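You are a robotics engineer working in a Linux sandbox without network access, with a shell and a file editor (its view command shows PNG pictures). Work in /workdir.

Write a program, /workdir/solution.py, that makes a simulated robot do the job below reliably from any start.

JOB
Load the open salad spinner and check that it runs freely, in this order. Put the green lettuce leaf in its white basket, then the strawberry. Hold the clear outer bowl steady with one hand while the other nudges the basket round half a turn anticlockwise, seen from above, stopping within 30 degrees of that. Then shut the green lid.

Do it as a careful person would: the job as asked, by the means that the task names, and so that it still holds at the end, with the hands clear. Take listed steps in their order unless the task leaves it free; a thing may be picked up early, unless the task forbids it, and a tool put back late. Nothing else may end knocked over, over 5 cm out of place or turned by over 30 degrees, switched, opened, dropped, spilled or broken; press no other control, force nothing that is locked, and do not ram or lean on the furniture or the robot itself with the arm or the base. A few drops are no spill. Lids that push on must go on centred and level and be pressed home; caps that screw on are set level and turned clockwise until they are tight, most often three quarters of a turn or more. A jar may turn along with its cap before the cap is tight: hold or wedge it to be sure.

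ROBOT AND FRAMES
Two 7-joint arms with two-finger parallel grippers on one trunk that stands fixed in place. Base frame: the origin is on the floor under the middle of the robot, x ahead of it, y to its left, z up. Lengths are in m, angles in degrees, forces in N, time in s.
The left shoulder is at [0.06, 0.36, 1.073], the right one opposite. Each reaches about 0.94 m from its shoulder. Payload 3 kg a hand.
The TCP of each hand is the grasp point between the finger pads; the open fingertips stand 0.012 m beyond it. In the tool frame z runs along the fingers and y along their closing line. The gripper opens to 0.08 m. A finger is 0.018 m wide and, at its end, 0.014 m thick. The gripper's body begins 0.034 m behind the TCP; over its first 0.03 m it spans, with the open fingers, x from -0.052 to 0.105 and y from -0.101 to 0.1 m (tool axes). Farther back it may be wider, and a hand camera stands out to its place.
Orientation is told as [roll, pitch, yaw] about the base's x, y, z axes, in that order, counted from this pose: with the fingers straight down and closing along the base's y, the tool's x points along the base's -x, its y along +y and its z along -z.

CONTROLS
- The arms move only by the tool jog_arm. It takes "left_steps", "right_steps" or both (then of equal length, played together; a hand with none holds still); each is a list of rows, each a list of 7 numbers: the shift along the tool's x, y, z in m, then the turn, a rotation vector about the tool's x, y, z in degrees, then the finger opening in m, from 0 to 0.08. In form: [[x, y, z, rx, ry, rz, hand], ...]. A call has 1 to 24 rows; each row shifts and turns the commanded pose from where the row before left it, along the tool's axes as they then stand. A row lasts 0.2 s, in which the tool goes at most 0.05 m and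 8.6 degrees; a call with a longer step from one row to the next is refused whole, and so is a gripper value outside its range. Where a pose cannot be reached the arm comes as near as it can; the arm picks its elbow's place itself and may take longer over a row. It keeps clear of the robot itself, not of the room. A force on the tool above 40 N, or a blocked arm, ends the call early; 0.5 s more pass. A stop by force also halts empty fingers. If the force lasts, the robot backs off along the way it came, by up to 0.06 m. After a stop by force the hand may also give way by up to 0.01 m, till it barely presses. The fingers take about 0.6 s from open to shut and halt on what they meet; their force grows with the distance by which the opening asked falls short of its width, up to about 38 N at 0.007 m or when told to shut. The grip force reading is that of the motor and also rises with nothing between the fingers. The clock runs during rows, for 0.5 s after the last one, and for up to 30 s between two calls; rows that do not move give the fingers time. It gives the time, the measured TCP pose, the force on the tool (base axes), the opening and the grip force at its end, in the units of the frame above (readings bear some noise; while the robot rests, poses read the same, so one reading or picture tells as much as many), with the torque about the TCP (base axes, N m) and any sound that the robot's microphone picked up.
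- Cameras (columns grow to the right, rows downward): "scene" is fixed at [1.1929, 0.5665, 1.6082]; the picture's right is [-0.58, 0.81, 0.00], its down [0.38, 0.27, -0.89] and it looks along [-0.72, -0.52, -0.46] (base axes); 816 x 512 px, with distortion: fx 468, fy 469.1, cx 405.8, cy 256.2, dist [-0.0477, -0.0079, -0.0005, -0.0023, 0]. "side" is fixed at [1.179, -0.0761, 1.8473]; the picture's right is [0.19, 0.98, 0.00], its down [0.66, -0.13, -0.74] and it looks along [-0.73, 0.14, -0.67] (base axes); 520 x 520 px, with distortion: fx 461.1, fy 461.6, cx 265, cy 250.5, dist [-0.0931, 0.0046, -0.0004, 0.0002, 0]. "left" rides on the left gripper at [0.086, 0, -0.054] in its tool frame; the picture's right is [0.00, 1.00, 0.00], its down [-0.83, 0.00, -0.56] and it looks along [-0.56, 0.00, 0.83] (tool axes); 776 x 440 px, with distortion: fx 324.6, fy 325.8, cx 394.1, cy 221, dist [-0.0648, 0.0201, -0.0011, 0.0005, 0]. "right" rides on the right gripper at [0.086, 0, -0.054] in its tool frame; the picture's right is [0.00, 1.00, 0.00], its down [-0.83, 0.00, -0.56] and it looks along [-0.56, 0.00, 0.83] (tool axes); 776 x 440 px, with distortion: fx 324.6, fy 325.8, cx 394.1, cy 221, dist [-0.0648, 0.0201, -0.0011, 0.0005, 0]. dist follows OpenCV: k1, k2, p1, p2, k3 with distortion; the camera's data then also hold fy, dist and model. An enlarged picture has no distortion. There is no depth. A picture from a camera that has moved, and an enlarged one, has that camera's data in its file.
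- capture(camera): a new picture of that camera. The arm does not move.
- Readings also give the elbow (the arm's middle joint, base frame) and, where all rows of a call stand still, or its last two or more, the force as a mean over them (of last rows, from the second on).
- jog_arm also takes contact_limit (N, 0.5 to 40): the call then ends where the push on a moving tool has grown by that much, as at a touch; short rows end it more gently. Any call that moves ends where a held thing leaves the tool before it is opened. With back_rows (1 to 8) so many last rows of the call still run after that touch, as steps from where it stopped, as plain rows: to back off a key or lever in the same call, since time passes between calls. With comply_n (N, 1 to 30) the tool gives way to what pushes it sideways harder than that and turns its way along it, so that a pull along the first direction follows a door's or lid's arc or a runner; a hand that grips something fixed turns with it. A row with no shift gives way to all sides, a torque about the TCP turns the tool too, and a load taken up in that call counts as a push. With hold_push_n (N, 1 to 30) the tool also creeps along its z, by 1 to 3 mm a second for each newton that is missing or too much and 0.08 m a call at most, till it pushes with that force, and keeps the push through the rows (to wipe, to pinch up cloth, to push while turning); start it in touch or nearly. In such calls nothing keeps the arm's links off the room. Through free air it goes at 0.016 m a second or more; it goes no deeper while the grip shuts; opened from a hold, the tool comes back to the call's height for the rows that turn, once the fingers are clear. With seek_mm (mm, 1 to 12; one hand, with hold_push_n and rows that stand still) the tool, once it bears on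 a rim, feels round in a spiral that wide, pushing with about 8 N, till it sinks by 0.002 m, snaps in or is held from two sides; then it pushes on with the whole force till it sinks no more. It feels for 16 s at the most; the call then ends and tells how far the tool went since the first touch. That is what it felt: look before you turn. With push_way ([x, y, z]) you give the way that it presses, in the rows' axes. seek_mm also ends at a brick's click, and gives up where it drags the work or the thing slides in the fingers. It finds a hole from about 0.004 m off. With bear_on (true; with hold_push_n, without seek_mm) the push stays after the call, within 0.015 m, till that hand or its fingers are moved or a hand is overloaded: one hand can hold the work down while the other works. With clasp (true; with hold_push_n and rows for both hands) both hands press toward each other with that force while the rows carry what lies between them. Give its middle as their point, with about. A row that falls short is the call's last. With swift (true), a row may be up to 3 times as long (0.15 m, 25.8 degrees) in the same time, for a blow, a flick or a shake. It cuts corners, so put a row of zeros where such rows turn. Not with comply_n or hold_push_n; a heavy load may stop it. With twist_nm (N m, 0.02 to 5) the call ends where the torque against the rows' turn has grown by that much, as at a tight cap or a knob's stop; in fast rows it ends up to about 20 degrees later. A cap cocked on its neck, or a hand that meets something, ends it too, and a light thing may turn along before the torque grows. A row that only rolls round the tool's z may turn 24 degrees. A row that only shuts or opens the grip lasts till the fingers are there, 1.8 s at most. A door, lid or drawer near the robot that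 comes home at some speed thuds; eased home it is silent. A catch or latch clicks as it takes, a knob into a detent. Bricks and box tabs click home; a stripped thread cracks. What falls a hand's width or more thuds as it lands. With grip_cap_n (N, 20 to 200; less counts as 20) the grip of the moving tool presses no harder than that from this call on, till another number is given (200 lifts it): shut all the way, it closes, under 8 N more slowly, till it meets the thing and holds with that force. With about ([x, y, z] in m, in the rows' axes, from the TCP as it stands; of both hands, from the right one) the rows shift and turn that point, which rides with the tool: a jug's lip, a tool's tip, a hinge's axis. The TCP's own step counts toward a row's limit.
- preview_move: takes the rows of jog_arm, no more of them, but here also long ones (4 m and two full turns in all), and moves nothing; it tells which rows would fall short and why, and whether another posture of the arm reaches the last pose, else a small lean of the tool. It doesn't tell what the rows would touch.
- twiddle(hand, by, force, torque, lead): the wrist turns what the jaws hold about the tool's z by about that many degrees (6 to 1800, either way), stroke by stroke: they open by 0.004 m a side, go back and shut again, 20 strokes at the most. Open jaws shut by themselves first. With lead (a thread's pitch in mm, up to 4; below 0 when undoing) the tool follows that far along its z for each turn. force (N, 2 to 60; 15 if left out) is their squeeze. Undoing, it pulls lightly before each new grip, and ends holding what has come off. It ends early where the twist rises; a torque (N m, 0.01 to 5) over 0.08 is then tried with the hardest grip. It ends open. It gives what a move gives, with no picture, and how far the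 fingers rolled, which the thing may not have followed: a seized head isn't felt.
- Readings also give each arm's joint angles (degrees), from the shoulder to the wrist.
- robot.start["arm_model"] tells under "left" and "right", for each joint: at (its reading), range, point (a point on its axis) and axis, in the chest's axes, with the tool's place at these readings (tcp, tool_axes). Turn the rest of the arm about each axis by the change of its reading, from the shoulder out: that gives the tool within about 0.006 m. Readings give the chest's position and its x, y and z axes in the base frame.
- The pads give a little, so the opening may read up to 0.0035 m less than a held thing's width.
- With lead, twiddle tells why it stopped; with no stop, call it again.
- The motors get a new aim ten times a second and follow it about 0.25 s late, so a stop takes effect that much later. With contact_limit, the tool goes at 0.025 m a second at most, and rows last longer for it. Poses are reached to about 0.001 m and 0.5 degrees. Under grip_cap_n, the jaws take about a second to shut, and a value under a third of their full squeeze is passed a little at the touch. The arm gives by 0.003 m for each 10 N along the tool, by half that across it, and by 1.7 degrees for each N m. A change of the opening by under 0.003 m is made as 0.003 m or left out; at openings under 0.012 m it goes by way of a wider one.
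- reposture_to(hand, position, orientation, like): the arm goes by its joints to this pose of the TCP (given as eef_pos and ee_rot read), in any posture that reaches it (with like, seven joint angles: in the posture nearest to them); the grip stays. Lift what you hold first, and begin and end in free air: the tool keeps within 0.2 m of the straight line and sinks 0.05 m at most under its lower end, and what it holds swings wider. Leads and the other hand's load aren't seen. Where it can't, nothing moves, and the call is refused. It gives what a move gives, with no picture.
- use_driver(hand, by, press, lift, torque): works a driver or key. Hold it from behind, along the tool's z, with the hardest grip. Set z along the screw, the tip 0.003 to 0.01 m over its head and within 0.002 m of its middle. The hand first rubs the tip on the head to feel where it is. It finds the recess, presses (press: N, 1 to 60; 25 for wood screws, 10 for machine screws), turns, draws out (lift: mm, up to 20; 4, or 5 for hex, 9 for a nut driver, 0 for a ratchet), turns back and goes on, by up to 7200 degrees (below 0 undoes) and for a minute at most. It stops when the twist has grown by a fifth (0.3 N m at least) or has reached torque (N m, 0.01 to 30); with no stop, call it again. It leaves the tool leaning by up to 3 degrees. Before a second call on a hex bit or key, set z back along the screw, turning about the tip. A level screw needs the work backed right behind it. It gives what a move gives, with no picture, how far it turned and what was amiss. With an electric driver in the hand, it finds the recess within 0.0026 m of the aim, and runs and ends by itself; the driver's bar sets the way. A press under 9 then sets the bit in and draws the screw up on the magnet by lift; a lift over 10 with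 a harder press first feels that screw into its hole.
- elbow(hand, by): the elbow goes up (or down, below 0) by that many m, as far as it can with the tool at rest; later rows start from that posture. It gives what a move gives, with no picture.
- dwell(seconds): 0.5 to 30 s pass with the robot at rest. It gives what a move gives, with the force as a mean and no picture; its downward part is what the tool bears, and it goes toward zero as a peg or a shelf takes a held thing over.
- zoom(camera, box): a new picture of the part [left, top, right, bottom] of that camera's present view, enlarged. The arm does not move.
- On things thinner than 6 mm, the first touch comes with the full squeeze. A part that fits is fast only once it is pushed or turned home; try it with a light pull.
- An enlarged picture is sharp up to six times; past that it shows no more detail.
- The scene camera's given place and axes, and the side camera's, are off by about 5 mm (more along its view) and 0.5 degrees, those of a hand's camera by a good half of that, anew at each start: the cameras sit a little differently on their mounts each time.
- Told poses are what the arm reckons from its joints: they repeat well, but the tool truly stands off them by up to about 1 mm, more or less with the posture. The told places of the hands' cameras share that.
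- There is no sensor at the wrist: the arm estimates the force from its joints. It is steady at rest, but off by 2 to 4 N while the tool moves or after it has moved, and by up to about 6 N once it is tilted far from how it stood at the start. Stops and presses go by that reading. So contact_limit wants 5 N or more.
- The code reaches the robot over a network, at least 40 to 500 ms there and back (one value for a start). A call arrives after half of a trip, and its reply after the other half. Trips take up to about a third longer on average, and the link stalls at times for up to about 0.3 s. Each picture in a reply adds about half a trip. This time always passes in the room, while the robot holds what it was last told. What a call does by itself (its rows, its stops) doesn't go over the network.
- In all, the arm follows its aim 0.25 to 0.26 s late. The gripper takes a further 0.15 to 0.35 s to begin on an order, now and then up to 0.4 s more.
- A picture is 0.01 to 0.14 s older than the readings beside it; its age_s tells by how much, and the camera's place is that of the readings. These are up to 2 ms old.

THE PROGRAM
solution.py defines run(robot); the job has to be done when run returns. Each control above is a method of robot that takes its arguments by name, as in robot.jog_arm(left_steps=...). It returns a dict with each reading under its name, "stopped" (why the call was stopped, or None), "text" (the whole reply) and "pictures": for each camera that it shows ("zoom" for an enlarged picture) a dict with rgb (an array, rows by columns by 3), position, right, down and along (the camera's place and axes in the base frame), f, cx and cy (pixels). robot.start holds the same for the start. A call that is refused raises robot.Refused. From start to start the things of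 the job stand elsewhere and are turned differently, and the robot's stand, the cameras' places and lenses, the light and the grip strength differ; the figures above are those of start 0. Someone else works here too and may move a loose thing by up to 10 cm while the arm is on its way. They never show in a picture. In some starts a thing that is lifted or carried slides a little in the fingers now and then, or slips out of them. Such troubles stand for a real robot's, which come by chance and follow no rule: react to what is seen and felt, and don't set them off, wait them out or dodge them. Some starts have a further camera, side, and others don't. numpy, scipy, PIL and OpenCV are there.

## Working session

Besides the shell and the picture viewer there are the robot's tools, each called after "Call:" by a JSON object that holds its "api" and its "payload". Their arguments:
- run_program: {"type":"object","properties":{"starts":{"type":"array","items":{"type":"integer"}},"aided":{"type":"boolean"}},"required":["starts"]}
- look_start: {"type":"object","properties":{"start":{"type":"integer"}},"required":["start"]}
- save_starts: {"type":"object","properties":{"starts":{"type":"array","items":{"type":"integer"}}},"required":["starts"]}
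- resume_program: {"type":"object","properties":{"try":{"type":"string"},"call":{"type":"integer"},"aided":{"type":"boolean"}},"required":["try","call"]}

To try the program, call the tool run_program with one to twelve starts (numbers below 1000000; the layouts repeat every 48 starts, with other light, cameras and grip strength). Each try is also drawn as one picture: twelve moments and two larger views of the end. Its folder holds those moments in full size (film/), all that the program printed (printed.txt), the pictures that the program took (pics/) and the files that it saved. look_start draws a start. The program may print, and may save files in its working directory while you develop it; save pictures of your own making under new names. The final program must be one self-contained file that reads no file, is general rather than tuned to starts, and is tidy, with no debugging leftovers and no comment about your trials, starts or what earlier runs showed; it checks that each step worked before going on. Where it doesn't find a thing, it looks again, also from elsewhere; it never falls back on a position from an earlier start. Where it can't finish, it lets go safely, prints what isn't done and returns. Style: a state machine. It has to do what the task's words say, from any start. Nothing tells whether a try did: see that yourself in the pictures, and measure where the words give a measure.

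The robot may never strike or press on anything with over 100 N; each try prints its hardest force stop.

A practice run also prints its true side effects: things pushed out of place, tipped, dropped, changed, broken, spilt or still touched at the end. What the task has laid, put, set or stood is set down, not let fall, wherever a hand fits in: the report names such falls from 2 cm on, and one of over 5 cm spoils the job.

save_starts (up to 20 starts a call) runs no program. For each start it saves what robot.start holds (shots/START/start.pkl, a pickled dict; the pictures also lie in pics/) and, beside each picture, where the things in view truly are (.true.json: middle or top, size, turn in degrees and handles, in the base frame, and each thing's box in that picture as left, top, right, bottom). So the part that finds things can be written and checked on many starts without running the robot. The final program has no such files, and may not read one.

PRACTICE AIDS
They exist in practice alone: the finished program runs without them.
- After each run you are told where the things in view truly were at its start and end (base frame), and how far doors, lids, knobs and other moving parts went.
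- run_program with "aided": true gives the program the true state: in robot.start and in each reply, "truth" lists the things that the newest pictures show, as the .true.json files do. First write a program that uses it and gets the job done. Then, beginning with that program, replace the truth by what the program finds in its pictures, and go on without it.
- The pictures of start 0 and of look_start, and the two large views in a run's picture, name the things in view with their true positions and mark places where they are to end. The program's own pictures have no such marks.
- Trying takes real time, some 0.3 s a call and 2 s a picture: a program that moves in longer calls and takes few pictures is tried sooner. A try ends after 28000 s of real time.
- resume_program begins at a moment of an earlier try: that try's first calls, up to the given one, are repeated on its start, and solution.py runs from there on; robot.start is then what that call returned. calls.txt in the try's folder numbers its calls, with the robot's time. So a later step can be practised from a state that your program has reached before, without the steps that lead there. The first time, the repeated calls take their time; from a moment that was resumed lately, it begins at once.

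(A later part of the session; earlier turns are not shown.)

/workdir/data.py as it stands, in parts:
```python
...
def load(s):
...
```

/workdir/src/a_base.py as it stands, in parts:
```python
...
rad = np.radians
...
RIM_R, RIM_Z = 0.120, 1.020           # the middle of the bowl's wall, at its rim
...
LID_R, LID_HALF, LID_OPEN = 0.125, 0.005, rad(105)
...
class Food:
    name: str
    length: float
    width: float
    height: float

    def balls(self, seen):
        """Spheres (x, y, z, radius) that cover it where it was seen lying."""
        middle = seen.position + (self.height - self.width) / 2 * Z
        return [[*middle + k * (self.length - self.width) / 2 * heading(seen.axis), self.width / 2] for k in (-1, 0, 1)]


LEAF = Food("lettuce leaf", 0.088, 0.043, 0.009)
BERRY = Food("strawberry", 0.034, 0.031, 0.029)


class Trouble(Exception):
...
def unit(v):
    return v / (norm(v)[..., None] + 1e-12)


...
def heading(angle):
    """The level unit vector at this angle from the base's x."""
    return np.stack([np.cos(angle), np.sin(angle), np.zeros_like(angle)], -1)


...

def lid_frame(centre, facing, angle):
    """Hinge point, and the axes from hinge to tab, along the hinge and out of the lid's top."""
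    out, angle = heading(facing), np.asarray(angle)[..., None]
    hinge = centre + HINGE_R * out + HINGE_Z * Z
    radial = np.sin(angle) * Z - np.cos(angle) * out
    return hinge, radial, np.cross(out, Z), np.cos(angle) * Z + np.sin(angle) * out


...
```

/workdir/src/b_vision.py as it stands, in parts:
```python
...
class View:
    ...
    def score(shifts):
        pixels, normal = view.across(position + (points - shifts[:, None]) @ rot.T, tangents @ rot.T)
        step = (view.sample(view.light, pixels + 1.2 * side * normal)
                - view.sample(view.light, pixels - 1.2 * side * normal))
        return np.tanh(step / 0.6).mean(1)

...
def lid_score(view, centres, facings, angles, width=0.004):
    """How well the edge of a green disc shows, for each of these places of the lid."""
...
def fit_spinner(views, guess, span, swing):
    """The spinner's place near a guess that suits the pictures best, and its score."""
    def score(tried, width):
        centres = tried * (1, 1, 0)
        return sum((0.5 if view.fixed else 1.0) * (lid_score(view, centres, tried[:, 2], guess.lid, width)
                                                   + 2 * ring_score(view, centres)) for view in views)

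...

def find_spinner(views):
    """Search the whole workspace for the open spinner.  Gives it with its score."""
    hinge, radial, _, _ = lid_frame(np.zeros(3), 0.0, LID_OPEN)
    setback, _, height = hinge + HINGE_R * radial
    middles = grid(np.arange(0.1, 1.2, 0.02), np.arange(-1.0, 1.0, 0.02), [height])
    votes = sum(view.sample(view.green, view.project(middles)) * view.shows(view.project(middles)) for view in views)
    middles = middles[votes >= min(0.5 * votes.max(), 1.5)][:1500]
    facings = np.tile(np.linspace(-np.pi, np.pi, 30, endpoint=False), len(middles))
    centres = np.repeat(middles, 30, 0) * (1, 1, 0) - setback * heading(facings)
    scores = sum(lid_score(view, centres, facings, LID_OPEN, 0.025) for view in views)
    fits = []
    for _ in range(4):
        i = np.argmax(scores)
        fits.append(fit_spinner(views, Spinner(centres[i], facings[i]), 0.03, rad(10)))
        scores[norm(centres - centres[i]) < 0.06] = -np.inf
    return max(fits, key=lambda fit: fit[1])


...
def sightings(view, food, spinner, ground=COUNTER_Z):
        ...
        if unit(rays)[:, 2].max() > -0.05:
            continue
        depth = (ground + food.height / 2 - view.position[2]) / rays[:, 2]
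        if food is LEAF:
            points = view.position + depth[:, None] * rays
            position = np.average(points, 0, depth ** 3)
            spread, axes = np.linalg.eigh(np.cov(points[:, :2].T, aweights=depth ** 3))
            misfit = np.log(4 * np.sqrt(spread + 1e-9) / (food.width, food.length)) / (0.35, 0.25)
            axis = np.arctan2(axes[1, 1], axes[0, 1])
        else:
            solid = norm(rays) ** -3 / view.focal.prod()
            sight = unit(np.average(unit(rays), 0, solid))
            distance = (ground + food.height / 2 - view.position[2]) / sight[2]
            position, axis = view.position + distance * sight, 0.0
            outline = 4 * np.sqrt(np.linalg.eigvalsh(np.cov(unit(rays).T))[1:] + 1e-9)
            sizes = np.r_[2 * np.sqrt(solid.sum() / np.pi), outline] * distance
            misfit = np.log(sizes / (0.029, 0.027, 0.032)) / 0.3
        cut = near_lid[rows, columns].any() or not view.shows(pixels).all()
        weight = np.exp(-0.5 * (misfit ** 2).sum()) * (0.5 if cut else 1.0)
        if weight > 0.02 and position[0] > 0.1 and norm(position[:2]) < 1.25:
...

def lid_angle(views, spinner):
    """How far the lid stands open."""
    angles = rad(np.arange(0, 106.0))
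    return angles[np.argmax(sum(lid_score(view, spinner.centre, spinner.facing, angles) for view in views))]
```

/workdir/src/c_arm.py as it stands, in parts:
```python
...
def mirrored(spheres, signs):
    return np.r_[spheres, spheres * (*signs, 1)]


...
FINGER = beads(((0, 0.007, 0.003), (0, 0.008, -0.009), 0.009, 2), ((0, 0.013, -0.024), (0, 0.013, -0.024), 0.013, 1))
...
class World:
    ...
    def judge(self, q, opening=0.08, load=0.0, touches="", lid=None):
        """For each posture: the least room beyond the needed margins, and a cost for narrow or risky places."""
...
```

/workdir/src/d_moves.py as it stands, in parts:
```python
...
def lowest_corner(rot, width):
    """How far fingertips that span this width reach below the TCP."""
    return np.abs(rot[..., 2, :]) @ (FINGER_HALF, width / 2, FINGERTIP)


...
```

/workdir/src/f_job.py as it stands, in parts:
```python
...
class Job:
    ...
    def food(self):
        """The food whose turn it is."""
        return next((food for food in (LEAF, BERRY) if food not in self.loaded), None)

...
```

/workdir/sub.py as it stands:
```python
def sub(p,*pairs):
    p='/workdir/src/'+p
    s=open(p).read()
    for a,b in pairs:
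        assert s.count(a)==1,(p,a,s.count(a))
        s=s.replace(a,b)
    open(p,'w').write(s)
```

```bash
cd /workdir && cat src/c_arm.py && cat src/d_moves.py
```

```text
# ---------------------------------------------------------------- the arms and what is round them

def beads(*strings):
    """Spheres (x, y, z, radius) set along lines, each given as (from, to, radius, count)."""
    return np.vstack([np.c_[np.linspace(a, b, count), np.full(count, r)] for a, b, r, count in strings])


def mirrored(spheres, signs):
    return np.r_[spheres, spheres * (*signs, 1)]


# The right arm's links behind joints 3 to 6, from the shoulder, with the arm straight up.  The left is its mirror image.
LINKS = {2: beads(((0, 0, 0.14), (0, 0, 0.22), 0.065, 2), ((0.05, 0.04, 0.28), (0.083, 0.055, 0.316), 0.062, 2)),
         3: beads(((0.083, -0.055, 0.316), (0.03, -0.025, 0.38), 0.062, 2), ((0, 0, 0.385), (0, 0, 0.48), 0.062, 3)),
         4: beads(((0, 0.025, 0.53), (0, 0.07, 0.57), 0.045, 2), ((0, 0.085, 0.61), (0, 0.09, 0.65), 0.036, 2),
                  ((0, 0.075, 0.70), (0, 0.03, 0.70), 0.056, 2)),
         5: beads(((0, -0.005, 0.70), (-0.045, 0, 0.70), 0.052, 2), ((-0.088, 0, 0.665), (-0.088, 0, 0.715), 0.054, 2))}
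# The gripper without its fingers, in the tool frame.
PALM = np.r_[
    beads(((0, -0.084, -0.052), (0, 0.084, -0.052), 0.018, 13), ((0, -0.068, -0.09), (0, 0.068, -0.09), 0.03, 5),
          ((-0.036, 0, -0.061), (-0.036, 0, -0.072), 0.018, 2), ((0.045, 0, -0.098), (0.07, 0, -0.086), 0.016, 2),
          ((0.092, 0, -0.068), (0.092, 0, -0.068), 0.022, 1), ((0, 0, -0.125), (0, 0, -0.155), 0.048, 2)),
    mirrored(beads(((0, 0.084, -0.068), (0, 0.084, -0.10), 0.0185, 3),
                   ((-0.011, 0.094, -0.042), (0.011, 0.094, -0.042), 0.006, 2),
                   ((-0.048, 0.012, -0.05), (-0.048, 0.012, -0.05), 0.005, 1)), (1, -1, 1))]
BULGE = beads(((-0.012, 0.06, -0.135), (0.012, 0.06, -0.135), 0.028, 2))      # on the left wrist; mirrored on the right
# The whole hand, coarsely.
HULL = beads(((0, -0.072, -0.072), (0, 0.072, -0.072), 0.044, 4), ((0.092, 0, -0.068), (0.092, 0, -0.068), 0.024, 1),
             ((0, 0, -0.135), (0, 0, -0.135), 0.06, 1), ((0, -0.015, -0.012), (0, 0.015, -0.012), 0.025, 2))
FINGER = beads(((0, 0.007, 0.003), (0, 0.008, -0.009), 0.009, 2), ((0, 0.013, -0.024), (0, 0.013, -0.024), 0.013, 1))
ROOMY_RANGES = rad([[-120, 120], [-85, 92], [-150, 150], [34, 165], [-155, 155], [-25, 170], [-200, 110]])


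class Arm:
    """One arm's kinematics, for many postures at once."""

    def __init__(self, hand, start):
        model = start["arm_model"][hand]
        chest, axes = np.array(start["chest position"]), np.array(start["chest axes"])
        self.hand, self.side = hand, 1 if hand == "left" else -1
        self.points, self.axes = chest + np.array(model["point"]) @ axes, unit(np.array(model["axis"]) @ axes)
        rots, shifts = self.frames(-rad(model["at"]))
        self.tcp = rots[6] @ (chest + np.array(model["tcp"]) @ axes) + shifts[6]
        self.tool = rots[6] @ (np.array(model["tool_axes"]) @ axes).T
        self.points, self.axes = apply(rots, self.points) + shifts, apply(rots, self.axes)
        self.shoulder = self.points[0]
        self.links = {joint: spheres * (1, -self.side, 1, 1) + (*self.shoulder, 0) for joint, spheres in LINKS.items()}
        self.palm = np.r_[PALM, BULGE * (1, self.side, 1, 1)]
        self.radii = np.concatenate([spheres[:, 3] for spheres in LINKS.values()])
        self.senses = np.sign(self.axes.sum(1))
        self.low, self.high = np.clip(ROOMY_RANGES.T, *rad(model["range"]).T)

    def frames(self, q):
        """The rotations and shifts that take each link from the straight arm to these postures."""
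        rots, shifts = [np.eye(3)], [np.zeros(3)]
        for joint in range(7):
            rots.append(rots[-1] @ turn(self.axes[joint], q[..., joint]))
            shifts.append(shifts[-1] + (rots[-2] - rots[-1]) @ self.points[joint])
        return np.stack(rots[1:], -3), np.stack(shifts[1:], -2)

    def pose(self, q, frames=None):
        rots, shifts = frames or self.frames(q)
        return rots[..., 6, :, :] @ self.tcp + shifts[..., 6, :], rots[..., 6, :, :] @ self.tool

    def reach(self, q, position, rot, steps, free=False):
        """Move postures to poses by the least joint motion.  Gives them, and by how much they miss."""
        for step in range(steps + 1):
            rots, shifts = self.frames(q)
            tcp, tool = self.pose(q, (rots, shifts))
            swing = np.cross(tool, rot, axis=-2).sum(-1) / 2
            angle = np.arctan2(norm(swing), ((tool * rot).sum((-1, -2)) - 1) / 2)
            error = np.concatenate([position - tcp, 0.2 * angle[..., None] * unit(swing)], -1)
            if step == steps:
                return q, norm(error)
            axes = apply(rots, self.axes)
            effect = np.concatenate([np.cross(axes, tcp[..., None, :] - apply(rots, self.points) - shifts), 0.2 * axes], -1)
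            damping = (1e-5 + 0.05 * norm(error) ** 2)[..., None, None] * np.eye(6)
            change = (effect @ np.linalg.solve(effect.swapaxes(-1, -2) @ effect + damping, error[..., None]))[..., 0]
            q = q + change if free else np.clip(q + change, self.low, self.high)

    def follow(self, q, positions, rots):
        """The postures that jogging through these poses leads to, and the worst miss or overrun of a range."""
        postures, fault = [], 0
        for i in range(positions.shape[-2]):
            q, miss = self.reach(q, positions[..., i, :], rots[..., i, :, :], 2, free=True)
            postures.append(q)
            fault = np.maximum(fault, miss + 0.1 * np.maximum(self.low - q, q - self.high).max(-1).clip(0))
        return np.stack(postures, -2), fault

    def guesses(self, rng, positions):
        """Postures with the elbow up that point roughly at these places."""
        q = rng.normal(rad([0, 35, 0, 80, 0, 80, -45]), rad([30, 20, 45, 20, 60, 40, 90]), (len(positions), 7))
        way = positions - self.shoulder
        q[:, 0] += self.senses[0] * np.arctan2(way[:, 1], way[:, 0]) - 0.5 * q[:, 2]
        return np.clip(q, self.low, self.high)

    def spheres(self, q, *on_tool):
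        """Centres and radii of the spheres round the links, and of each further set that rides on the tool."""
        rots, shifts = self.frames(q)
        tcp, tool = self.pose(q, (rots, shifts))
        links = np.concatenate([s[:, :3] @ rots[..., j, :, :].swapaxes(-1, -2) + shifts[..., j, None, :]
                                for j, s in self.links.items()], -2)
        return [(links, self.radii)] + [(s[:, :3] @ tool.swapaxes(-1, -2) + tcp[..., None, :], s[:, 3]) for s in on_tool]

    def outline(self, q):
        """Coarse spheres round the arm in one posture, or in several."""
        return np.vstack([np.c_[centres.reshape(-1, 3), np.resize(radii, centres.size // 3)]
                          for centres, radii in self.spheres(q, HULL)])


def to_spheres(points, spheres):
    if not len(spheres):
        return np.ones(points.shape[:-1])
    return (cdist(spheres[:, :3], points.reshape(-1, 3)) - spheres[:, 3:]).min(0).reshape(points.shape[:-1])


class World:
    """What one arm has to keep clear of.

    Beyond the job's things the counter bears others that are not modelled, so straying there counts as a risk.
    """
    TRUNK = np.r_[beads(((-0.05, 0, 0.8), (-0.05, 0, 1.45), 0.05, 9), ((-0.04, -0.06, 1.49), (-0.04, 0.06, 1.49), 0.06, 3)),
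                  mirrored(beads(((0.06, 0.36, 0.85), (0.06, 0.36, 0.95), 0.09, 2)), (1, -1, 1))]
    CLUTTER_Z = COUNTER_Z + 0.26
    WAYS = heading(np.linspace(0, 2 * np.pi, 24, endpoint=False))

    def __init__(self, arm, other_arm, spinner, lying=(), free_spots=()):
        self.arm, self.spinner = arm, spinner
        self.robot = np.r_[other_arm, self.TRUNK]
        self.lying = np.array(lying)
        free = np.array([[*arm.shoulder, 0.5], [*arm.shoulder * (1, -1, 1), 0.5], [*spinner.centre, LID_R + 0.06],
                         *([*spot, 0.06] for spot in free_spots)])
        self.bounds = (self.WAYS @ free[:, :3].T + free[:, 3]).max(1, keepdims=True)

    def judge(self, q, opening=0.08, load=0.0, touches="", lid=None):
        """For each posture: the least room beyond the needed margins, and a cost for narrow or risky places."""
        fingers = mirrored(FINGER + (0, opening / 2, 0, 0), (1, -1, 1))
        fingers = np.r_[fingers, [[0, 0, 0.004, load]]] if load else fingers
        links, hull, palm, fingers = self.arm.spheres(q, HULL, self.arm.palm, fingers)
        lid = None if lid is None else lid[..., None]
        things = {"counter": lambda p: np.minimum(p[..., 2] - COUNTER_Z, to_spheres(p, self.lying) - 0.004),
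                  "bowl": self.spinner.to_bowl, "lid": lambda p: self.spinner.to_lid(p, lid) - 0.005}

        def room(part, *distances):
            return np.minimum.reduce([(distance(part[0]) - part[1]).min(-1) for distance in distances])

        close = np.minimum(room(palm, *things.values()), room(fingers, *(things[k] for k in things if k != touches))) - 0.003
        wide = np.minimum.reduce([room(links, *things.values()) - 0.010,
                                  room(hull, lambda p: norm(p - self.arm.shoulder) - 0.16),
                                  *(room(part, lambda p: to_spheres(p, self.robot)) - 0.02 for part in (links, hull))])
        stray = 0
        for centres, radii in (links, hull):
            beyond = (self.WAYS @ centres.reshape(-1, 3).T - self.bounds).max(0).reshape(centres.shape[:-1]) + radii
            depth = np.maximum(np.minimum(beyond, self.CLUTTER_Z - centres[..., 2] + radii), beyond - 0.17)
            stray = np.maximum(stray, depth.max(-1))
        unease = 0.6 * np.exp(-close.clip(0) / 0.005) + 1.5 * np.exp(-wide.clip(0) / 0.015) + (stray / 0.03) ** 2
        return np.minimum(close, wide), unease


# ---------------------------------------------------------------- planning

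@dataclass(frozen=True)
class Move:
    """A family of tool paths.  path(*numbers) gives positions, rotations and a cost of its own."""
    path: object
    bounds: list
    opening: float
    load: float = 0.0                 # the radius of what the fingers hold
    touches: str = ""                 # what the fingers may touch
    lid: object = None                # gives the lid's angles along the path, where the move changes them


@dataclass(frozen=True)
class Plan:
    hand: str
    numbers: np.ndarray
    positions: np.ndarray
    rots: np.ndarray
    postures: np.ndarray
    cost: float
    fault: float                      # by how much it misses a pose or cuts into a margin

    @property
    def sound(self):
        return self.fault < 0.0006

    @property
    def usable(self):
        return self.fault < 0.004

    @property
    def rank(self):
        return self.cost if self.sound else 1000 + self.fault


def effort(change):
    return norm(change * (1.0, 1.0, 0.8, 0.8, 0.5, 0.5, 0.3))


def assess(world, move, numbers, seeds, present, steps):
    """Plans for these members of a move's family, each begun in the posture that its seed leads to."""
    positions, rots, cost = move.path(*numbers.T)
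    first, _ = world.arm.reach(seeds, positions[:, 0], rots[:, 0], steps)
    postures, fault = world.arm.follow(first, positions, rots)
    slack, unease = np.full(len(numbers), -0.1), np.zeros(len(numbers))
    near = np.flatnonzero(fault <= max(0.03, np.quantile(fault, 0.1)))
    lid = move.lid and move.lid(*numbers[near].T)
    room, narrow = world.judge(postures[near], move.opening, move.load, move.touches, lid)
    slack[near], unease[near] = room.min(1), narrow.max(1) + 0.6 * np.exp(-room[:, 0].clip(0) / 0.015)
    cost = cost + unease + 0.25 * effort(first - present) + 0.3 * effort(np.diff(postures, axis=1)).sum(1)
    return [Plan(world.arm.hand, *plan) for plan in zip(numbers, positions, rots, postures, cost, fault + (-slack).clip(0))]


def sample(world, move, present, rng):
    """Plans from all over a move's family, the most promising first."""
    low, high = np.array(move.bounds).T
    numbers = rng.uniform(low, high, (2000, len(low)))
    plans = assess(world, move, numbers, world.arm.guesses(rng, move.path(*numbers.T)[0][:, 0]), present, 14)
    return sorted(plans, key=lambda plan: plan.cost + 150 * plan.fault)


def refine(world, move, leaders, present, rng, spread=0.12):
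    """The best plan that an evolution strategy finds from these; the weaker lines die out on the way."""
    low, high = np.array(move.bounds).T
    scale = np.r_[np.minimum(high - low, 2.0), 3.0]      # the last number swivels the elbow
    tribes = [(0.0, plan.numbers, plan.postures[0], spread ** 2 * np.eye(len(scale))) for plan in leaders]
    fittest = []
    for generation in range(32):
        if generation in (6, 12, 20):
            tribes = sorted(tribes, key=lambda tribe: tribe[0])[:(len(tribes) + 1) // 2]
            if generation > 6 and min(plan.rank for plan in fittest) < 1.2:
                break
        size = min(256 // len(tribes), 48)
        _, means, postures, spreads = (np.array(part) for part in zip(*tribes))
        steps = rng.normal(size=(len(tribes), size, len(scale))) @ np.linalg.cholesky(spreads).swapaxes(1, 2)
        numbers = (means[:, None] + steps[..., :-1] * scale[:-1]).clip(low, high).reshape(-1, len(low))
        seeds = (postures[:, None] + steps[..., -1:] * scale[-1] * np.eye(7)[2]).reshape(-1, 7)
        plans = assess(world, move, numbers, seeds, present, 5)
        fittest.append(min(plans, key=lambda plan: plan.rank))
        fitness = np.reshape([plan.cost + 200 * 1.1 ** generation * plan.fault for plan in plans], (-1, size))
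        for i, elite in enumerate(np.argsort(fitness)[:, :size // 4]):
            chosen = [plans[i * size + k] for k in elite]
            tribes[i] = (fitness[i, elite].mean(), np.mean([plan.numbers for plan in chosen], 0), chosen[0].postures[0],
                         0.65 * spreads[i] + 0.38 * steps[i, elite].T @ steps[i, elite] / len(elite))
    return min(fittest, key=lambda plan: plan.rank)


def search(world, move, present, rng):
    """The best plan for a move, from leaders in unlike postures.  A hard move gets a second go."""
    found = []
    while not found or (len(found) < 2 and found[0].rank > 4 and found[0].fault < 0.03):
        leaders = []
        for plan in sample(world, move, present, rng)[:300]:
            if len(leaders) < 16 and all(effort(plan.postures[0] - other.postures[0]) > 0.45 for other in leaders):
                leaders.append(plan)
        found.append(refine(world, move, leaders, present, rng))
    return min(found, key=lambda plan: plan.rank)


def route(world, start, goal, rng, opening, load=0.0):
    """Postures from start to goal, joined by straight joint moves that keep clear.  None if none is found."""
    arm = world.arm
    ends = np.array([start, goal])
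    least = min(0.006, world.judge(ends, opening, load)[0].min() - 0.002)
    places = arm.pose(ends)[0] + 1e-6 * np.eye(2, 3)

    def risk(q):
        room, unease = world.judge(q, opening, load)
        tcp, tool = arm.pose(q)
        cost = unease + 6 * np.exp(-room.clip(0) / 0.015) + 2 * (1 + tool[..., 2, 2])
        if load:                      # carry it low, and over the counter between the two ends
            cost = cost + (to_segment(tcp, *places) / 0.1) ** 2
        return np.where(room >= least, cost, np.inf)

    def cheapest(nodes, joins):
        """The cheapest chain from the first node to the last along these joins, with its price."""
        i, j = np.nonzero(np.triu(joins | joins.T, 1))
        lengths, prices = effort(nodes[j] - nodes[i]), np.zeros(joins.shape)
        for part in np.array_split(np.arange(len(i)), len(i) // 300 + 1):
            counts = (lengths[part] / 0.035).astype(int) + 2
            q = np.vstack([np.linspace(nodes[i[k]], nodes[j[k]], count) for k, count in zip(part, counts)])
            risks = np.add.reduceat(risk(q), np.cumsum(counts) - counts) / counts
            prices[i[part], j[part]] = np.where(np.isfinite(risks), 0.25 + lengths[part] * (1 + risks), 0)
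        reached, before = dijkstra(prices, directed=False, indices=len(nodes) - 1, return_predecessors=True)
        chain = [0]
        while before[chain[-1]] >= 0:
            chain.append(before[chain[-1]])
        return nodes[chain], reached[0]

    def shortened(chain):
        """The chain, improved by trying postures near it."""
        for spread in (0.15, 0.08):
            nodes = np.repeat(chain, [1] + [9] * (len(chain) - 2) + [1], 0)
            loose = np.r_[False, (np.diff(nodes, axis=0) == 0).all(1)]
            nodes[loose] = (nodes[loose] + spread * rng.normal(size=nodes[loose].shape)).clip(arm.low, arm.high)
            stage = np.cumsum(~loose)
            chain, _ = cheapest(nodes, np.isin(stage[:, None] - stage, (1, 2)) | np.outer(~loose, ~loose))
        return chain

    chain, price = cheapest(ends, np.ones((2, 2), bool))
    if price < 0.4 + 2 * effort(goal - start):
        return chain
    for count, spread in ((150, 0.05), (500, 0.13), (800, 0.16), (1200, 0.22)):
        share = rng.uniform(-0.2, 1.2, (count, 1)).clip(0, 1)
        nodes = start + share * (goal - start) + spread * rng.random((count, 1)) * rng.normal(0, (2, 2, 3, 2, 3, 3, 7), (count, 7))
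        aside = spread * np.c_[rng.normal(0, 0.8, (count, 2)), rng.uniform(-0.3, 3, count)]
        nodes = nodes.clip(arm.low, arm.high)
        nodes = arm.reach(nodes, places[0] + share * (places[1] - places[0]) + aside, arm.pose(nodes)[1], 6)[0]
        nodes = np.r_[[start], nodes[np.isfinite(risk(nodes))], [goal]]
        order = np.argsort(np.argsort(effort(nodes[:, None] - nodes)))
        chain, price = cheapest(nodes, order <= np.r_[100, np.full(len(nodes) - 2, 7), 100][:, None])
        if np.isfinite(price):
            return shortened(chain)
    return None


# ---------------------------------------------------------------- the moves

CAMERA_PLACE = np.array([0.086, 0, -0.0545])
CAMERA_LEAN = rad(34.2)               # of a hand camera's view from the tool's z
ALL_ROUND = (-3.6, 3.6)
STROKE = rad(30)
TAB_GRIP = 0.275                      # from the hinge to where the fingers take the tab


def posed(yaw, pitch=0.0, roll=0.0):
    """Fingers down, then leant about their closing line (pitch) and across it (roll), then turned."""
    return turn(Z, yaw) @ turn(Y, pitch) @ turn(X, roll) @ FINGERS_DOWN


def lowest_corner(rot, width):
    """How far fingertips that span this width reach below the TCP."""
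    return np.abs(rot[..., 2, :]) @ (FINGER_HALF, width / 2, FINGERTIP)


def looking(target, spinner, distances, slant):
    """Aim the hand's camera at a target, with a clear line of sight."""
    def path(bearing, tilt, yaw, distance):
        rot = turn(Z, bearing) @ turn(Y, tilt) @ posed(yaw - bearing, CAMERA_LEAN)
        back = apply(turn(Z, bearing) @ turn(Y, tilt), Z)
        sight = target + distance[:, None, None] * np.linspace(0.2, 1, 14)[:, None] * back[:, None]
        blocked = (0.04 - spinner.to_lid(sight).min(1)).clip(0)
        position = sight[:, -1] - rot @ CAMERA_PLACE
        return position[:, None], rot[:, None], 1.5 * (tilt / slant) ** 2 + 150 * blocked + 3 * (1 + rot[:, 2, 2])
    return Move(path, [ALL_ROUND, (0, slant), ALL_ROUND, distances], 0.08)


def grasping(food, seen):
    """Come down on food that lies on the counter, with the fingers to either side of its length."""
    opening = food.width + 0.028

    def path(yaw, pitch, roll, shift, *detour):
        rot = posed(seen.axis + yaw, pitch, roll)
        position = seen.position + shift[:, None] * heading(seen.axis) - 0.005 * rot[..., 2]
        position[:, 2] = np.maximum(position[:, 2], COUNTER_Z + 0.002 + lowest_corner(rot, opening + 0.028))
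        leg = apply(rot, np.stack(detour, -1) - 0.075 * Z)
        leg[:, 2] = leg[:, 2].clip(0)
        hover = -0.035 * rot[..., 2]
        hover[:, 2] = hover[:, 2].clip(food.height + 0.008)
        positions = (position[:, None] + np.array([1, 0.66, 0.33, 0, 0, 0])[:, None] * leg[:, None]
                     + np.array([1, 1, 1, 1, 0.5, 0])[:, None] * hover[:, None])
        askew = (food is LEAF) * wrap(2 * yaw) / 2
        cost = ((pitch / rad(45)) ** 2 + (roll / rad(12)) ** 2 + (shift / 0.01) ** 2 + (askew / rad(14)) ** 2
                + (norm(np.stack(detour, -1)) / 0.06) ** 2)
        return positions, np.repeat(rot[:, None], 6, 1), cost
    roll, shift = (0.0, 0.014) if food is LEAF else (rad(12), 0.0)
    bounds = [ALL_ROUND, (-rad(70), rad(70)), (-roll, roll), (-shift, shift), (-0.05, 0.06), (-0.07, 0.07), (0, 0.05)]
    return Move(path, bounds, opening, touches="counter")


def placing(food, spinner, grip_pitch, taken=()):
    """Reach as deep into the basket as the hand fits, near its middle and beside what lies there."""
    def path(yaw, pitch, roll, along, across, height):
        rot = posed(yaw, pitch, roll)
        position = spinner.centre + apply(turn(Z, yaw), np.stack([along, across + 0.096 * roll, height], -1))
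        drop = (position + 0.006 * rot[..., 2]) * (1, 1, 0)
        off = norm(drop - spinner.centre)
        cost = 90 * (height - 0.955).clip(0) + 200 * (off - (0.04 if food is LEAF else 0.028)).clip(0)
        if food is LEAF:
            cost = cost + 40 * (0.028 - off).clip(0) + ((pitch - grip_pitch) / rad(45)) ** 4
        for a, b in taken:
            cost = cost + 40 * (0.04 - to_segment(drop, a, b)).clip(0)
        lift = np.linspace(1, 0, 7)[:, None] ** 1.5 * (RIM_Z + 0.035 + food.length / 2 - height)[:, None, None] * Z
        return position[:, None] + lift, np.repeat(rot[:, None], 7, 1), cost
    bounds = [ALL_ROUND, (-rad(40), rad(40)), (-rad(30), rad(30)), (-0.045, 0.045), (-0.02, 0.02), (0.95, 1.02)]
    return Move(path, bounds, food.width + 0.012, load=food.length / 2)


def holding(spinner):
    """Pinch the bowl's rim square on one of its flats, so that it is not twisted, and above the basket's ring."""
    def path(aside, flip, pitch):
        bearing = spinner.facing + FLAT * (aside // FLAT + 0.5)
        rot = turn(Z, bearing) @ turn(Y, WALL_LEAN) @ posed(np.where(flip > 0, np.pi / 2, -np.pi / 2), pitch)
        above = lowest_corner(rot, 0.0)[:, None] - 0.006
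        position = spinner.centre + (RIM_R + np.tan(WALL_LEAN) * above) * heading(bearing) + (RIM_Z + above) * Z
        positions = position[:, None] - np.array([[0.07], [0.045], [0.02], [0]]) * rot[:, None, :, 2]
        return positions, np.repeat(rot[:, None], 4, 1), (pitch / rad(20)) ** 2
    return Move(path, [ALL_ROUND, (-1, 1), (-rad(35), rad(35))], 0.018, touches="bowl")


def nudging(spinner):
    """Rest the shut fingertips on the basket's ring and take it along, anticlockwise."""
    def path(bearing, yaw, lean, sway):
        bearings = bearing[:, None] + STROKE * np.array([-0.5, -0.5, -0.5, -0.17, 0.17, 0.5, 0.5])
        local = turn(Y, lean) @ turn(X, sway) @ posed(yaw)
        tip = FINGERTIP * local[..., 2]
        width = np.abs(local[:, 0, :2]) @ (FINGER_HALF, 0.014)
        offset = (RING_R - (width - 0.006).clip(0) / 2)[:, None] * X - tip
        offset[:, 2] = RING_TOP + lowest_corner(local, 0.028)
        positions = spinner.centre + apply(turn(Z, bearings), offset[:, None])
        positions[..., 2] += (0.06, 0.015, 0, 0, 0, 0, 0.015)
        return positions, turn(Z, bearings) @ local[:, None], (lean / rad(12)) ** 2 + (sway / rad(25)) ** 2
    return Move(path, [ALL_ROUND, ALL_ROUND, (-rad(20), rad(20)), (-rad(40), rad(40))], 0.0, touches="bowl")


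def shutting(spinner, ends):
    """Take the lid's tab by its side edges and lead it down; the pads swivel on it as the hand's angle changes."""
    share = np.r_[0, 0, np.linspace(0, 1, 10), 1]
    backed = np.r_[0.06, 0.03, np.zeros(10), 0.05][:, None]

    def lid(end, *_):
        return spinner.lid + share * (end - spinner.lid)[:, None]

    def path(end, flip, first, middle, last, roll):
        hinge, radial, lateral, top = spinner.frame(lid(end))
        swivel = first[:, None] + share * (last - first)[:, None] + 4 * share * (1 - share) * middle[:, None]
        back = np.cos(swivel)[..., None] * top + np.sin(swivel)[..., None] * radial
        closing = np.where(flip > 0, 1, -1)[:, None, None] * lateral + 0 * back
        rots = np.stack([np.cross(back, closing), closing, -back], -1) @ turn(X, roll)[:, None]
        cost = (10 * (end - ends[0]) + 1.0 * (end > ends[0] + 0.01) + 0.3 * np.abs(np.diff(swivel)).sum(1)
                + 50 * (np.abs(swivel - rad(90)).max(1) - rad(125)).clip(0) + (roll / rad(8)) ** 2)
        return hinge + TAB_GRIP * radial - backed * rots[..., 2], rots, cost
    bounds = [ends, (-1, 1), (-rad(35), rad(215)), (-rad(45), rad(45)), (-rad(35), rad(215)), (-rad(12), rad(12))]
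    return Move(path, bounds, TAB_WIDTH + 0.02, touches="lid", lid=lid)


def resting(arm, outward=55):
    """A high posture, turned by so many degrees to the arm's own side."""
    return rad([arm.senses[0] * arm.side * outward, -25, 0, 82, 0, 122, 0])
```

```bash
cd /workdir && cat exp2.py && cat t13.py && cat t10.py && cat data.py && ls runs | tail -40
```

```text
import numpy as np
def run(robot):
    st = dict(t=robot.start['time_s'], s=1)
    def grip(o, moving=False):
        if moving:
            rows = [[0, 0, 0.0002 * k, 0, 0, 0, o / 1000] for k in (-1, 1, -1, 1)]
        else:
            rows = [[0.0] * 6 + [o / 1000]] * 2
        r = robot.jog_arm(right_steps=rows, **CAP)
        st['g'], st['f'], st['dt'], st['t'] = r['right_finger_gap'] * 1000, r['right_grasp_force'], r['time_s'] - st['t'], r['time_s']
        return '%.1f:%.1f(%.1f)%s' % (st['g'], st['f'], st['dt'], '!' if r['stopped'] else '')
    robot.jog_arm(right_steps=[[-0.005, 0, 0, 0, 0, 0, 0.071]] * 3)
    for moving, step, targets in PLAN:
        out = []
        for g in targets:
            grip(g + step + 4); grip(g + step + (0 if step > 3 else 0))
            a = st['g']; out.append('%.0f>' % a + grip(a - (2.6 if step == 3 else step), moving))
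        print('moving' if moving else 'still ', step, *out)
    grip(60)
import sys,time
exec(''.join(open('src/'+f).read() for f in('a_base.py','b_vision.py','c_arm.py','d_moves.py')))
from data import load
np.set_printoptions(precision=3,suppress=True,linewidth=200)
def show(tag,w,mv,p,t):
    lid=mv.lid and mv.lid(*p.numbers[:,None])[0]
    room,un=w.judge(p.postures,mv.opening,mv.load,mv.touches,lid)
    own=mv.path(*p.numbers[:,None])[2][0]
    print('  %-7s %-5s %s cost %5.2f own %.2f room %5.1f un %.1f n %s q %s t %.1f'%(tag,p.hand,'ok ' if p.sound else 'BAD',p.cost,own,room.min()*1000,un.max(),np.where(np.abs(np.array(mv.bounds)).max(1)>0.2,np.degrees(p.numbers).round(),p.numbers) if tag[:5]!='place' else np.r_[np.degrees(p.numbers[:3]).round(),p.numbers[3:]],np.degrees(p.postures[0]).astype(int),t),flush=True)
for s in map(int,sys.argv[1:]):
    d,T=load(s); rng=np.random.default_rng(0); arms={h:Arm(h,d) for h in HANDS}; sp=Spinner(np.r_[T['c'],0],T['hinge'])
    other=dict(left='right',right='left'); rest={h:resting(arms[h]) for h in HANDS}
    W=lambda h,o=None:World(arms[h],arms[other[h]].outline(rest[other[h]] if o is None else o),sp,[],[T['leaf'],T['berry']])
    print(s,T['c'],'hinge %.0f'%np.degrees(T['hinge']),T['leaf'][:2],T['berry'][:2])
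    def S(tag,h,mv,o=None,q=None):
        t=time.time(); w=W(h,o); p=search(w,mv,rest[h] if q is None else q,rng); show(tag,w,mv,p,time.time()-t); return p
    def Rt(h,a,b,op,load=0):
        t=time.time(); r=route(W(h),a,b,rng,op,load); print('      route',None if r is None else (len(r),round(effort(np.diff(r,axis=0)).sum(),2),round(effort(b-a),2)),'t %.1f'%(time.time()-t))
    for f,k in((LEAF,'leaf'),(BERRY,'berry')):
        h=min(HANDS,key=lambda h:norm(arms[h].shoulder-T[k]))
        g=S(k,h,grasping(f,Sighting(T[k],rad(T[k+'_yaw']+90),1)))
        Rt(h,rest[h],g.postures[0],0.08)
        p=S('place',h,placing(f,sp,g.numbers[1]),q=g.postures[0])
        Rt(h,g.postures[0],p.postures[0],f.width,f.length/2)
    for h in HANDS:
        p=S('nudge',h,nudging(sp)); S('hold',other[h],holding(sp),p.postures[[0,2,5]])
    for h in HANDS: S('lid',h,shutting(sp,(0,rad(40))))
import sys,time
exec(open('src/a_base.py').read()+open('src/b_vision.py').read())
from data import load
from devlib import ori
for s in range(24):
    d,T=load(s); t0=time.time(); views={}
    for c,p in d['pictures'].items():
        if c in HANDS:
            R=ori(d[c+'_ee_rot']); e=mount_error(p,np.array(d[c+'_eef_pos']),R); views[c]=View(p,R@e)
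        else: views[c]=View(p,fixed=True)
    t1=time.time(); out=[]
    for names in (['scene','left','right'],['scene']):
        V=[views[n] for n in names]
        sp,val=find_spinner(V); out.append('sp %s %.1f sc %.2f'%(((sp.centre[:2]-T['c'])*1000).round(),np.degrees(wrap(sp.facing-T['hinge'])),val))
        if len(names)==1: continue
        t2=time.time()
        for f,k in((LEAF,'leaf'),(BERRY,'berry')):
            b=find_food(V,f,sp)
            false=[(n,round(x.weight,2)) for n in views for x in sightings(views[n],f,sp) if norm(x.position-T[k])>.04]
            out.append('%s NONE'%k if b is None else '%s %s %s w %.1f %s'%(k,((b.position-T[k])[:2]*1000).round(),round(np.degrees(wrap(2*(b.axis-rad(T['leaf_yaw']+90))))/2) if f is LEAF else '',b.weight,[(n,float(w)) for n,w in false] or ''))
    print(s,' | '.join(out),'t %.1f %.1f'%(t1-t0,t2-t1),flush=True)
import pickle,json,glob,numpy as np
def load(s):
    d=pickle.load(open(f'/workdir/shots/{s}/start.pkl','rb')); th={}
    for f in glob.glob(f'/workdir/shots/{s}/pics/*.true.json'):
        for t in json.load(open(f))['things']:
            th[t['name']+('T' if 'top' in t else '')]=t
    pv=np.array(th['salad spinner lid']['pivot']); c=np.array(th['salad spinner basket']['pivot'])
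    T=dict(c=c[:2],hinge=np.arctan2(*(pv-c)[1::-1]),leaf=np.array(th['lettuce leaf']['centre']),leaf_yaw=th['lettuce leaf']['yaw'],
           berry=np.array(th['strawberry']['centre']),berry_yaw=th['strawberry']['yaw'])
    return d,T
003_start1
004_start0
005_start1
006_start1
007_start0
007_start14
008_start23
009_start23
010_start23
011_start23
012_start23
013_start0
013_start1
013_start2
014_start2
015_start2
016_start2
017_start2
018_start2
019_start2
020_start2
021_start2
022_start2
023_start2
024_start2
025_start2
026_start2
027_start2
028_start2
029_start2
030_start2
031_start2
```

```bash
cd /workdir && cat runs/031_start2/printed.txt | fold -w 220 | head -40; tail -5 solution.py; cat runs/030_start2/printed.txt | fold -w 220 | head -30
```

```text
moving 3 48>45.1:0.1(1.8) 47>44.1:0.1(1.7) 46>43.3:0.8(1.7) 46>43.4:0.8(1.8) 46>43.5:0.9(1.7) 46>43.5:0.8(1.7) 46>42.8:1.5(1.7) 46>43.1:0.6(1.7) 46>43.3:0.9(1.7) 46>43.4:0.8(1.8)
still  3 46>43.5:0.4(1.4) 46>42.8:1.3(1.4) 46>43.0:1.0(1.8) 46>43.3:0.9(1.8) 46>43.4:1.1(1.8) 46>43.5:0.6(1.8) 46>43.5:0.2(1.3) 46>42.8:0.8(1.3)
moving 4 47>43.1:0.3(1.7) 47>42.6:0.1(2.2) 47>42.6:0.1(1.9) 47>42.6:0.0(2.1) 47>42.6:0.0(1.9) 47>42.6:0.0(1.9) 47>42.6:0.0(2.1) 47>42.6:0.1(1.9)
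moving 3 45>41.6:0.7(1.7) 45>41.7:0.0(1.8) 45>41.7:0.2(1.7) 45>41.7:0.0(1.7) 45>41.7:0.1(1.7) 45>41.7:0.1(1.8) 45>41.7:0.1(1.9) 45>41.7:0.0(1.7)
still  3 45>41.7:0.1(1.8) 45>41.7:0.1(1.8) 45>41.7:0.1(1.8) 45>41.7:0.1(1.4) 45>41.7:0.1(1.4) 45>41.7:0.1(1.9) 45>41.7:0.1(1.8) 45>41.7:0.0(1.4)
still  4 47>42.7:0.0(1.9) 47>42.7:0.0(1.9) 47>42.7:0.1(1.4) 47>42.7:0.0(1.8) 47>42.7:0.1(1.3) 47>42.7:0.0(1.4) 47>42.7:0.0(1.3) 47>42.7:0.0(1.9)
moving 3 44>40.9:0.7(1.7) 44>41.2:0.3(1.7) 44>41.2:0.4(1.7) 44>41.3:0.2(1.7) 44>41.4:0.7(1.8) 44>41.4:0.1(1.7)
still  3 44>41.4:0.1(1.8) 44>40.7:0.8(1.3) 44>40.9:0.8(1.3) 44>41.2:0.5(1.3) 44>41.2:0.9(1.3) 44>41.3:0.4(1.4)
            a = st['g']; out.append('%.0f>' % a + grip(a - (2.6 if step == 3 else step), moving))
        print('moving' if moving else 'still ', step, *out)
    grip(60)
CAP = dict(grip_cap_n=20)
PLAN = [(True, 3, [45, 44] + [43] * 8), (False, 3, [43] * 8), (True, 4, [43] * 8), (True, 3, [42] * 8), (False, 3, [42] * 8), (False, 4, [43] * 8), (True, 3, [41] * 6), (False, 3, [41] * 6)]
```

```bash
cd /workdir && cat sub.py && cp -r src tmp/src_v2 && python - <<'EOF'
from sub import sub
sub('a_base.py',
('''    height: float

    def balls(self, seen):
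        """Spheres (x, y, z, radius) that cover it where it was seen lying."""
        middle = seen.position + (self.height - self.width) / 2 * Z
        return [[*middle + k * (self.length - self.width) / 2 * heading(seen.axis), self.width / 2] for k in (-1, 0, 1)]


LEAF = Food("lettuce leaf", 0.088, 0.043, 0.009)
BERRY = Food("strawberry", 0.034, 0.031, 0.029)
''','''    height: float
    reach: float                      # from its widest place to its far end

    def balls(self, seen):
        """Spheres (x, y, z, radius) that cover it where it was seen lying."""
        middle, end = seen.position + (self.height - self.width) / 2 * Z, self.reach - self.width / 2
        return beads((middle - end * heading(seen.axis), middle + end * heading(seen.axis), self.width / 2, 3))


LEAF = Food("lettuce leaf", 0.088, 0.043, 0.009, 0.058)
BERRY = Food("strawberry", 0.034, 0.031, 0.029, 0.019)
'''),
('''def lid_frame(''','''def beads(*strings):
    """Spheres (x, y, z, radius) set along lines, each given as (from, to, radius, count)."""
    return np.vstack([np.c_[np.linspace(a, b, count), np.full(count, r)] for a, b, r, count in strings])


def lid_frame('''))
sub('b_vision.py',
('''            axis = np.arctan2(axes[1, 1], axes[0, 1])
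''','''            axis = np.arctan2(axes[1, 1], axes[0, 1])
            skew = np.average(((points - position) @ heading(axis)) ** 3, 0, depth ** 3) / spread[1] ** 1.5
            position = position - np.clip(0.036 * skew, -0.01, 0.01) * heading(axis)      # to its widest place
'''),
('''def find_spinner(views):
    """Search the whole workspace for the open spinner.  Gives it with its score."""
''','''def lid_angle(views, spinner):
    """How far the lid stands open."""
    angles = np.linspace(0, LID_OPEN, 106)
    return angles[np.argmax(sum(lid_score(view, spinner.centre, spinner.facing, angles) for view in views))]


def find_spinner(views, known=None):
    """Search for the spinner: wide open anywhere, or with its lid moved where it is known.  Gives it with its score."""
'''),
('''    fits = []
    for _ in range(4):''','''    fits = [fit_spinner(views, replace(known, lid=lid_angle(views, known)), 0.012, rad(4))] if known else []
    for _ in range(4):'''),
('''

def lid_angle(views, spinner):
    """How far the lid stands open."""
    angles = rad(np.arange(0, 106.0))
    return angles[np.argmax(sum(lid_score(view, spinner.centre, spinner.facing, angles) for view in views))]
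''',''))
sub('c_arm.py',
('''def beads(*strings):
    """Spheres (x, y, z, radius) set along lines, each given as (from, to, radius, count)."""
    return np.vstack([np.c_[np.linspace(a, b, count), np.full(count, r)] for a, b, r, count in strings])


''',''),
('''    def judge(self, q, opening=0.08, load=0.0, touches="", lid=None):''','''    def judge(self, q, opening, load=(), touches="", lid=None):'''),
('''        fingers = mirrored(FINGER + (0, opening / 2, 0, 0), (1, -1, 1))
        fingers = np.r_[fingers, [[0, 0, 0.004, load]]] if load else fingers
''','''        fingers = np.vstack([mirrored(FINGER + (0, opening / 2, 0, 0), (1, -1, 1)), *load])
'''),
('''    load: float = 0.0                 # the radius of what the fingers hold''','''    load: object = ()                 # spheres round what the fingers hold (tool frame)'''),
('''def route(world, start, goal, rng, opening, load=0.0):''','''def route(world, start, goal, rng, opening, load=()):'''),
('''        if load:                      # carry''','''        if len(load):                 # carry'''))
sub('d_moves.py',
('''COUNTER_Z + 0.002 + lowest_corner(rot, opening + 0.028))''','''COUNTER_Z + 0.0015 + lowest_corner(rot, opening + 0.028))'''),
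('''        cost = ((pitch / rad(45)) ** 2 + (roll / rad(12)) ** 2 + (shift / 0.01) ** 2 + (askew / rad(14)) ** 2''',
 '''        cost = ((pitch / lean) ** 2 + (roll / rad(12)) ** 2 + (shift / 0.005) ** 2 + (askew / rad(12)) ** 2'''),
('''    roll, shift = (0.0, 0.014) if food is LEAF else (rad(12), 0.0)''','''    lean, roll, shift = (rad(28), 0.0, 0.008) if food is LEAF else (rad(45), rad(12), 0.0)'''),
('''def placing(food, spinner, grip_pitch, taken=()):
    """Reach as deep into the basket as the hand fits, near its middle and beside what lies there."""
''','''def placing(food, load, spinner, taken=()):
    """Reach as deep into the basket as the hand fits, near its middle and beside what lies there."""
    length = unit(load[-1, :3] - load[0, :3])

'''),
('''((pitch - grip_pitch) / rad(45)) ** 4''','''(rot[:, 2] @ length / 0.65) ** 4'''),
('''(RIM_Z + 0.035 + food.length / 2 - height)''','''(RIM_Z + 0.035 + food.reach - height)'''),
('''load=food.length / 2)''','''load)'''))
EOF
grep -n "load" src/f_job.py
```

```text
def sub(p,*pairs):
    p='/workdir/src/'+p
    s=open(p).read()
    for a,b in pairs:
        assert s.count(a)==1,(p,a,s.count(a))
        s=s.replace(a,b)
    open(p,'w').write(s)
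26:        self.loaded = []
42:        undone = [f"putting the {food.name} in the basket" for food in (LEAF, BERRY) if food not in self.loaded]
50:        return next((food for food in (LEAF, BERRY) if food not in self.loaded), None)
85:        load = self.food.length / 2 if self.carries(hand) else 0.0
86:        chain = route(self.world(hand), start, goal, self.rng, self.rig.opening[hand], load)
92:                self.check_load()
150:    def check_load(self):
215:            if food not in self.loaded and not (self.grasp and food is self.food):
248:        if food not in self.loaded:
256:        taken = [self.contents.length_of(food) for food in self.loaded]
284:        self.check_load()
286:        self.check_load()
305:        self.loaded = [food for food in (LEAF, BERRY) if self.contents.holds(food)]
```

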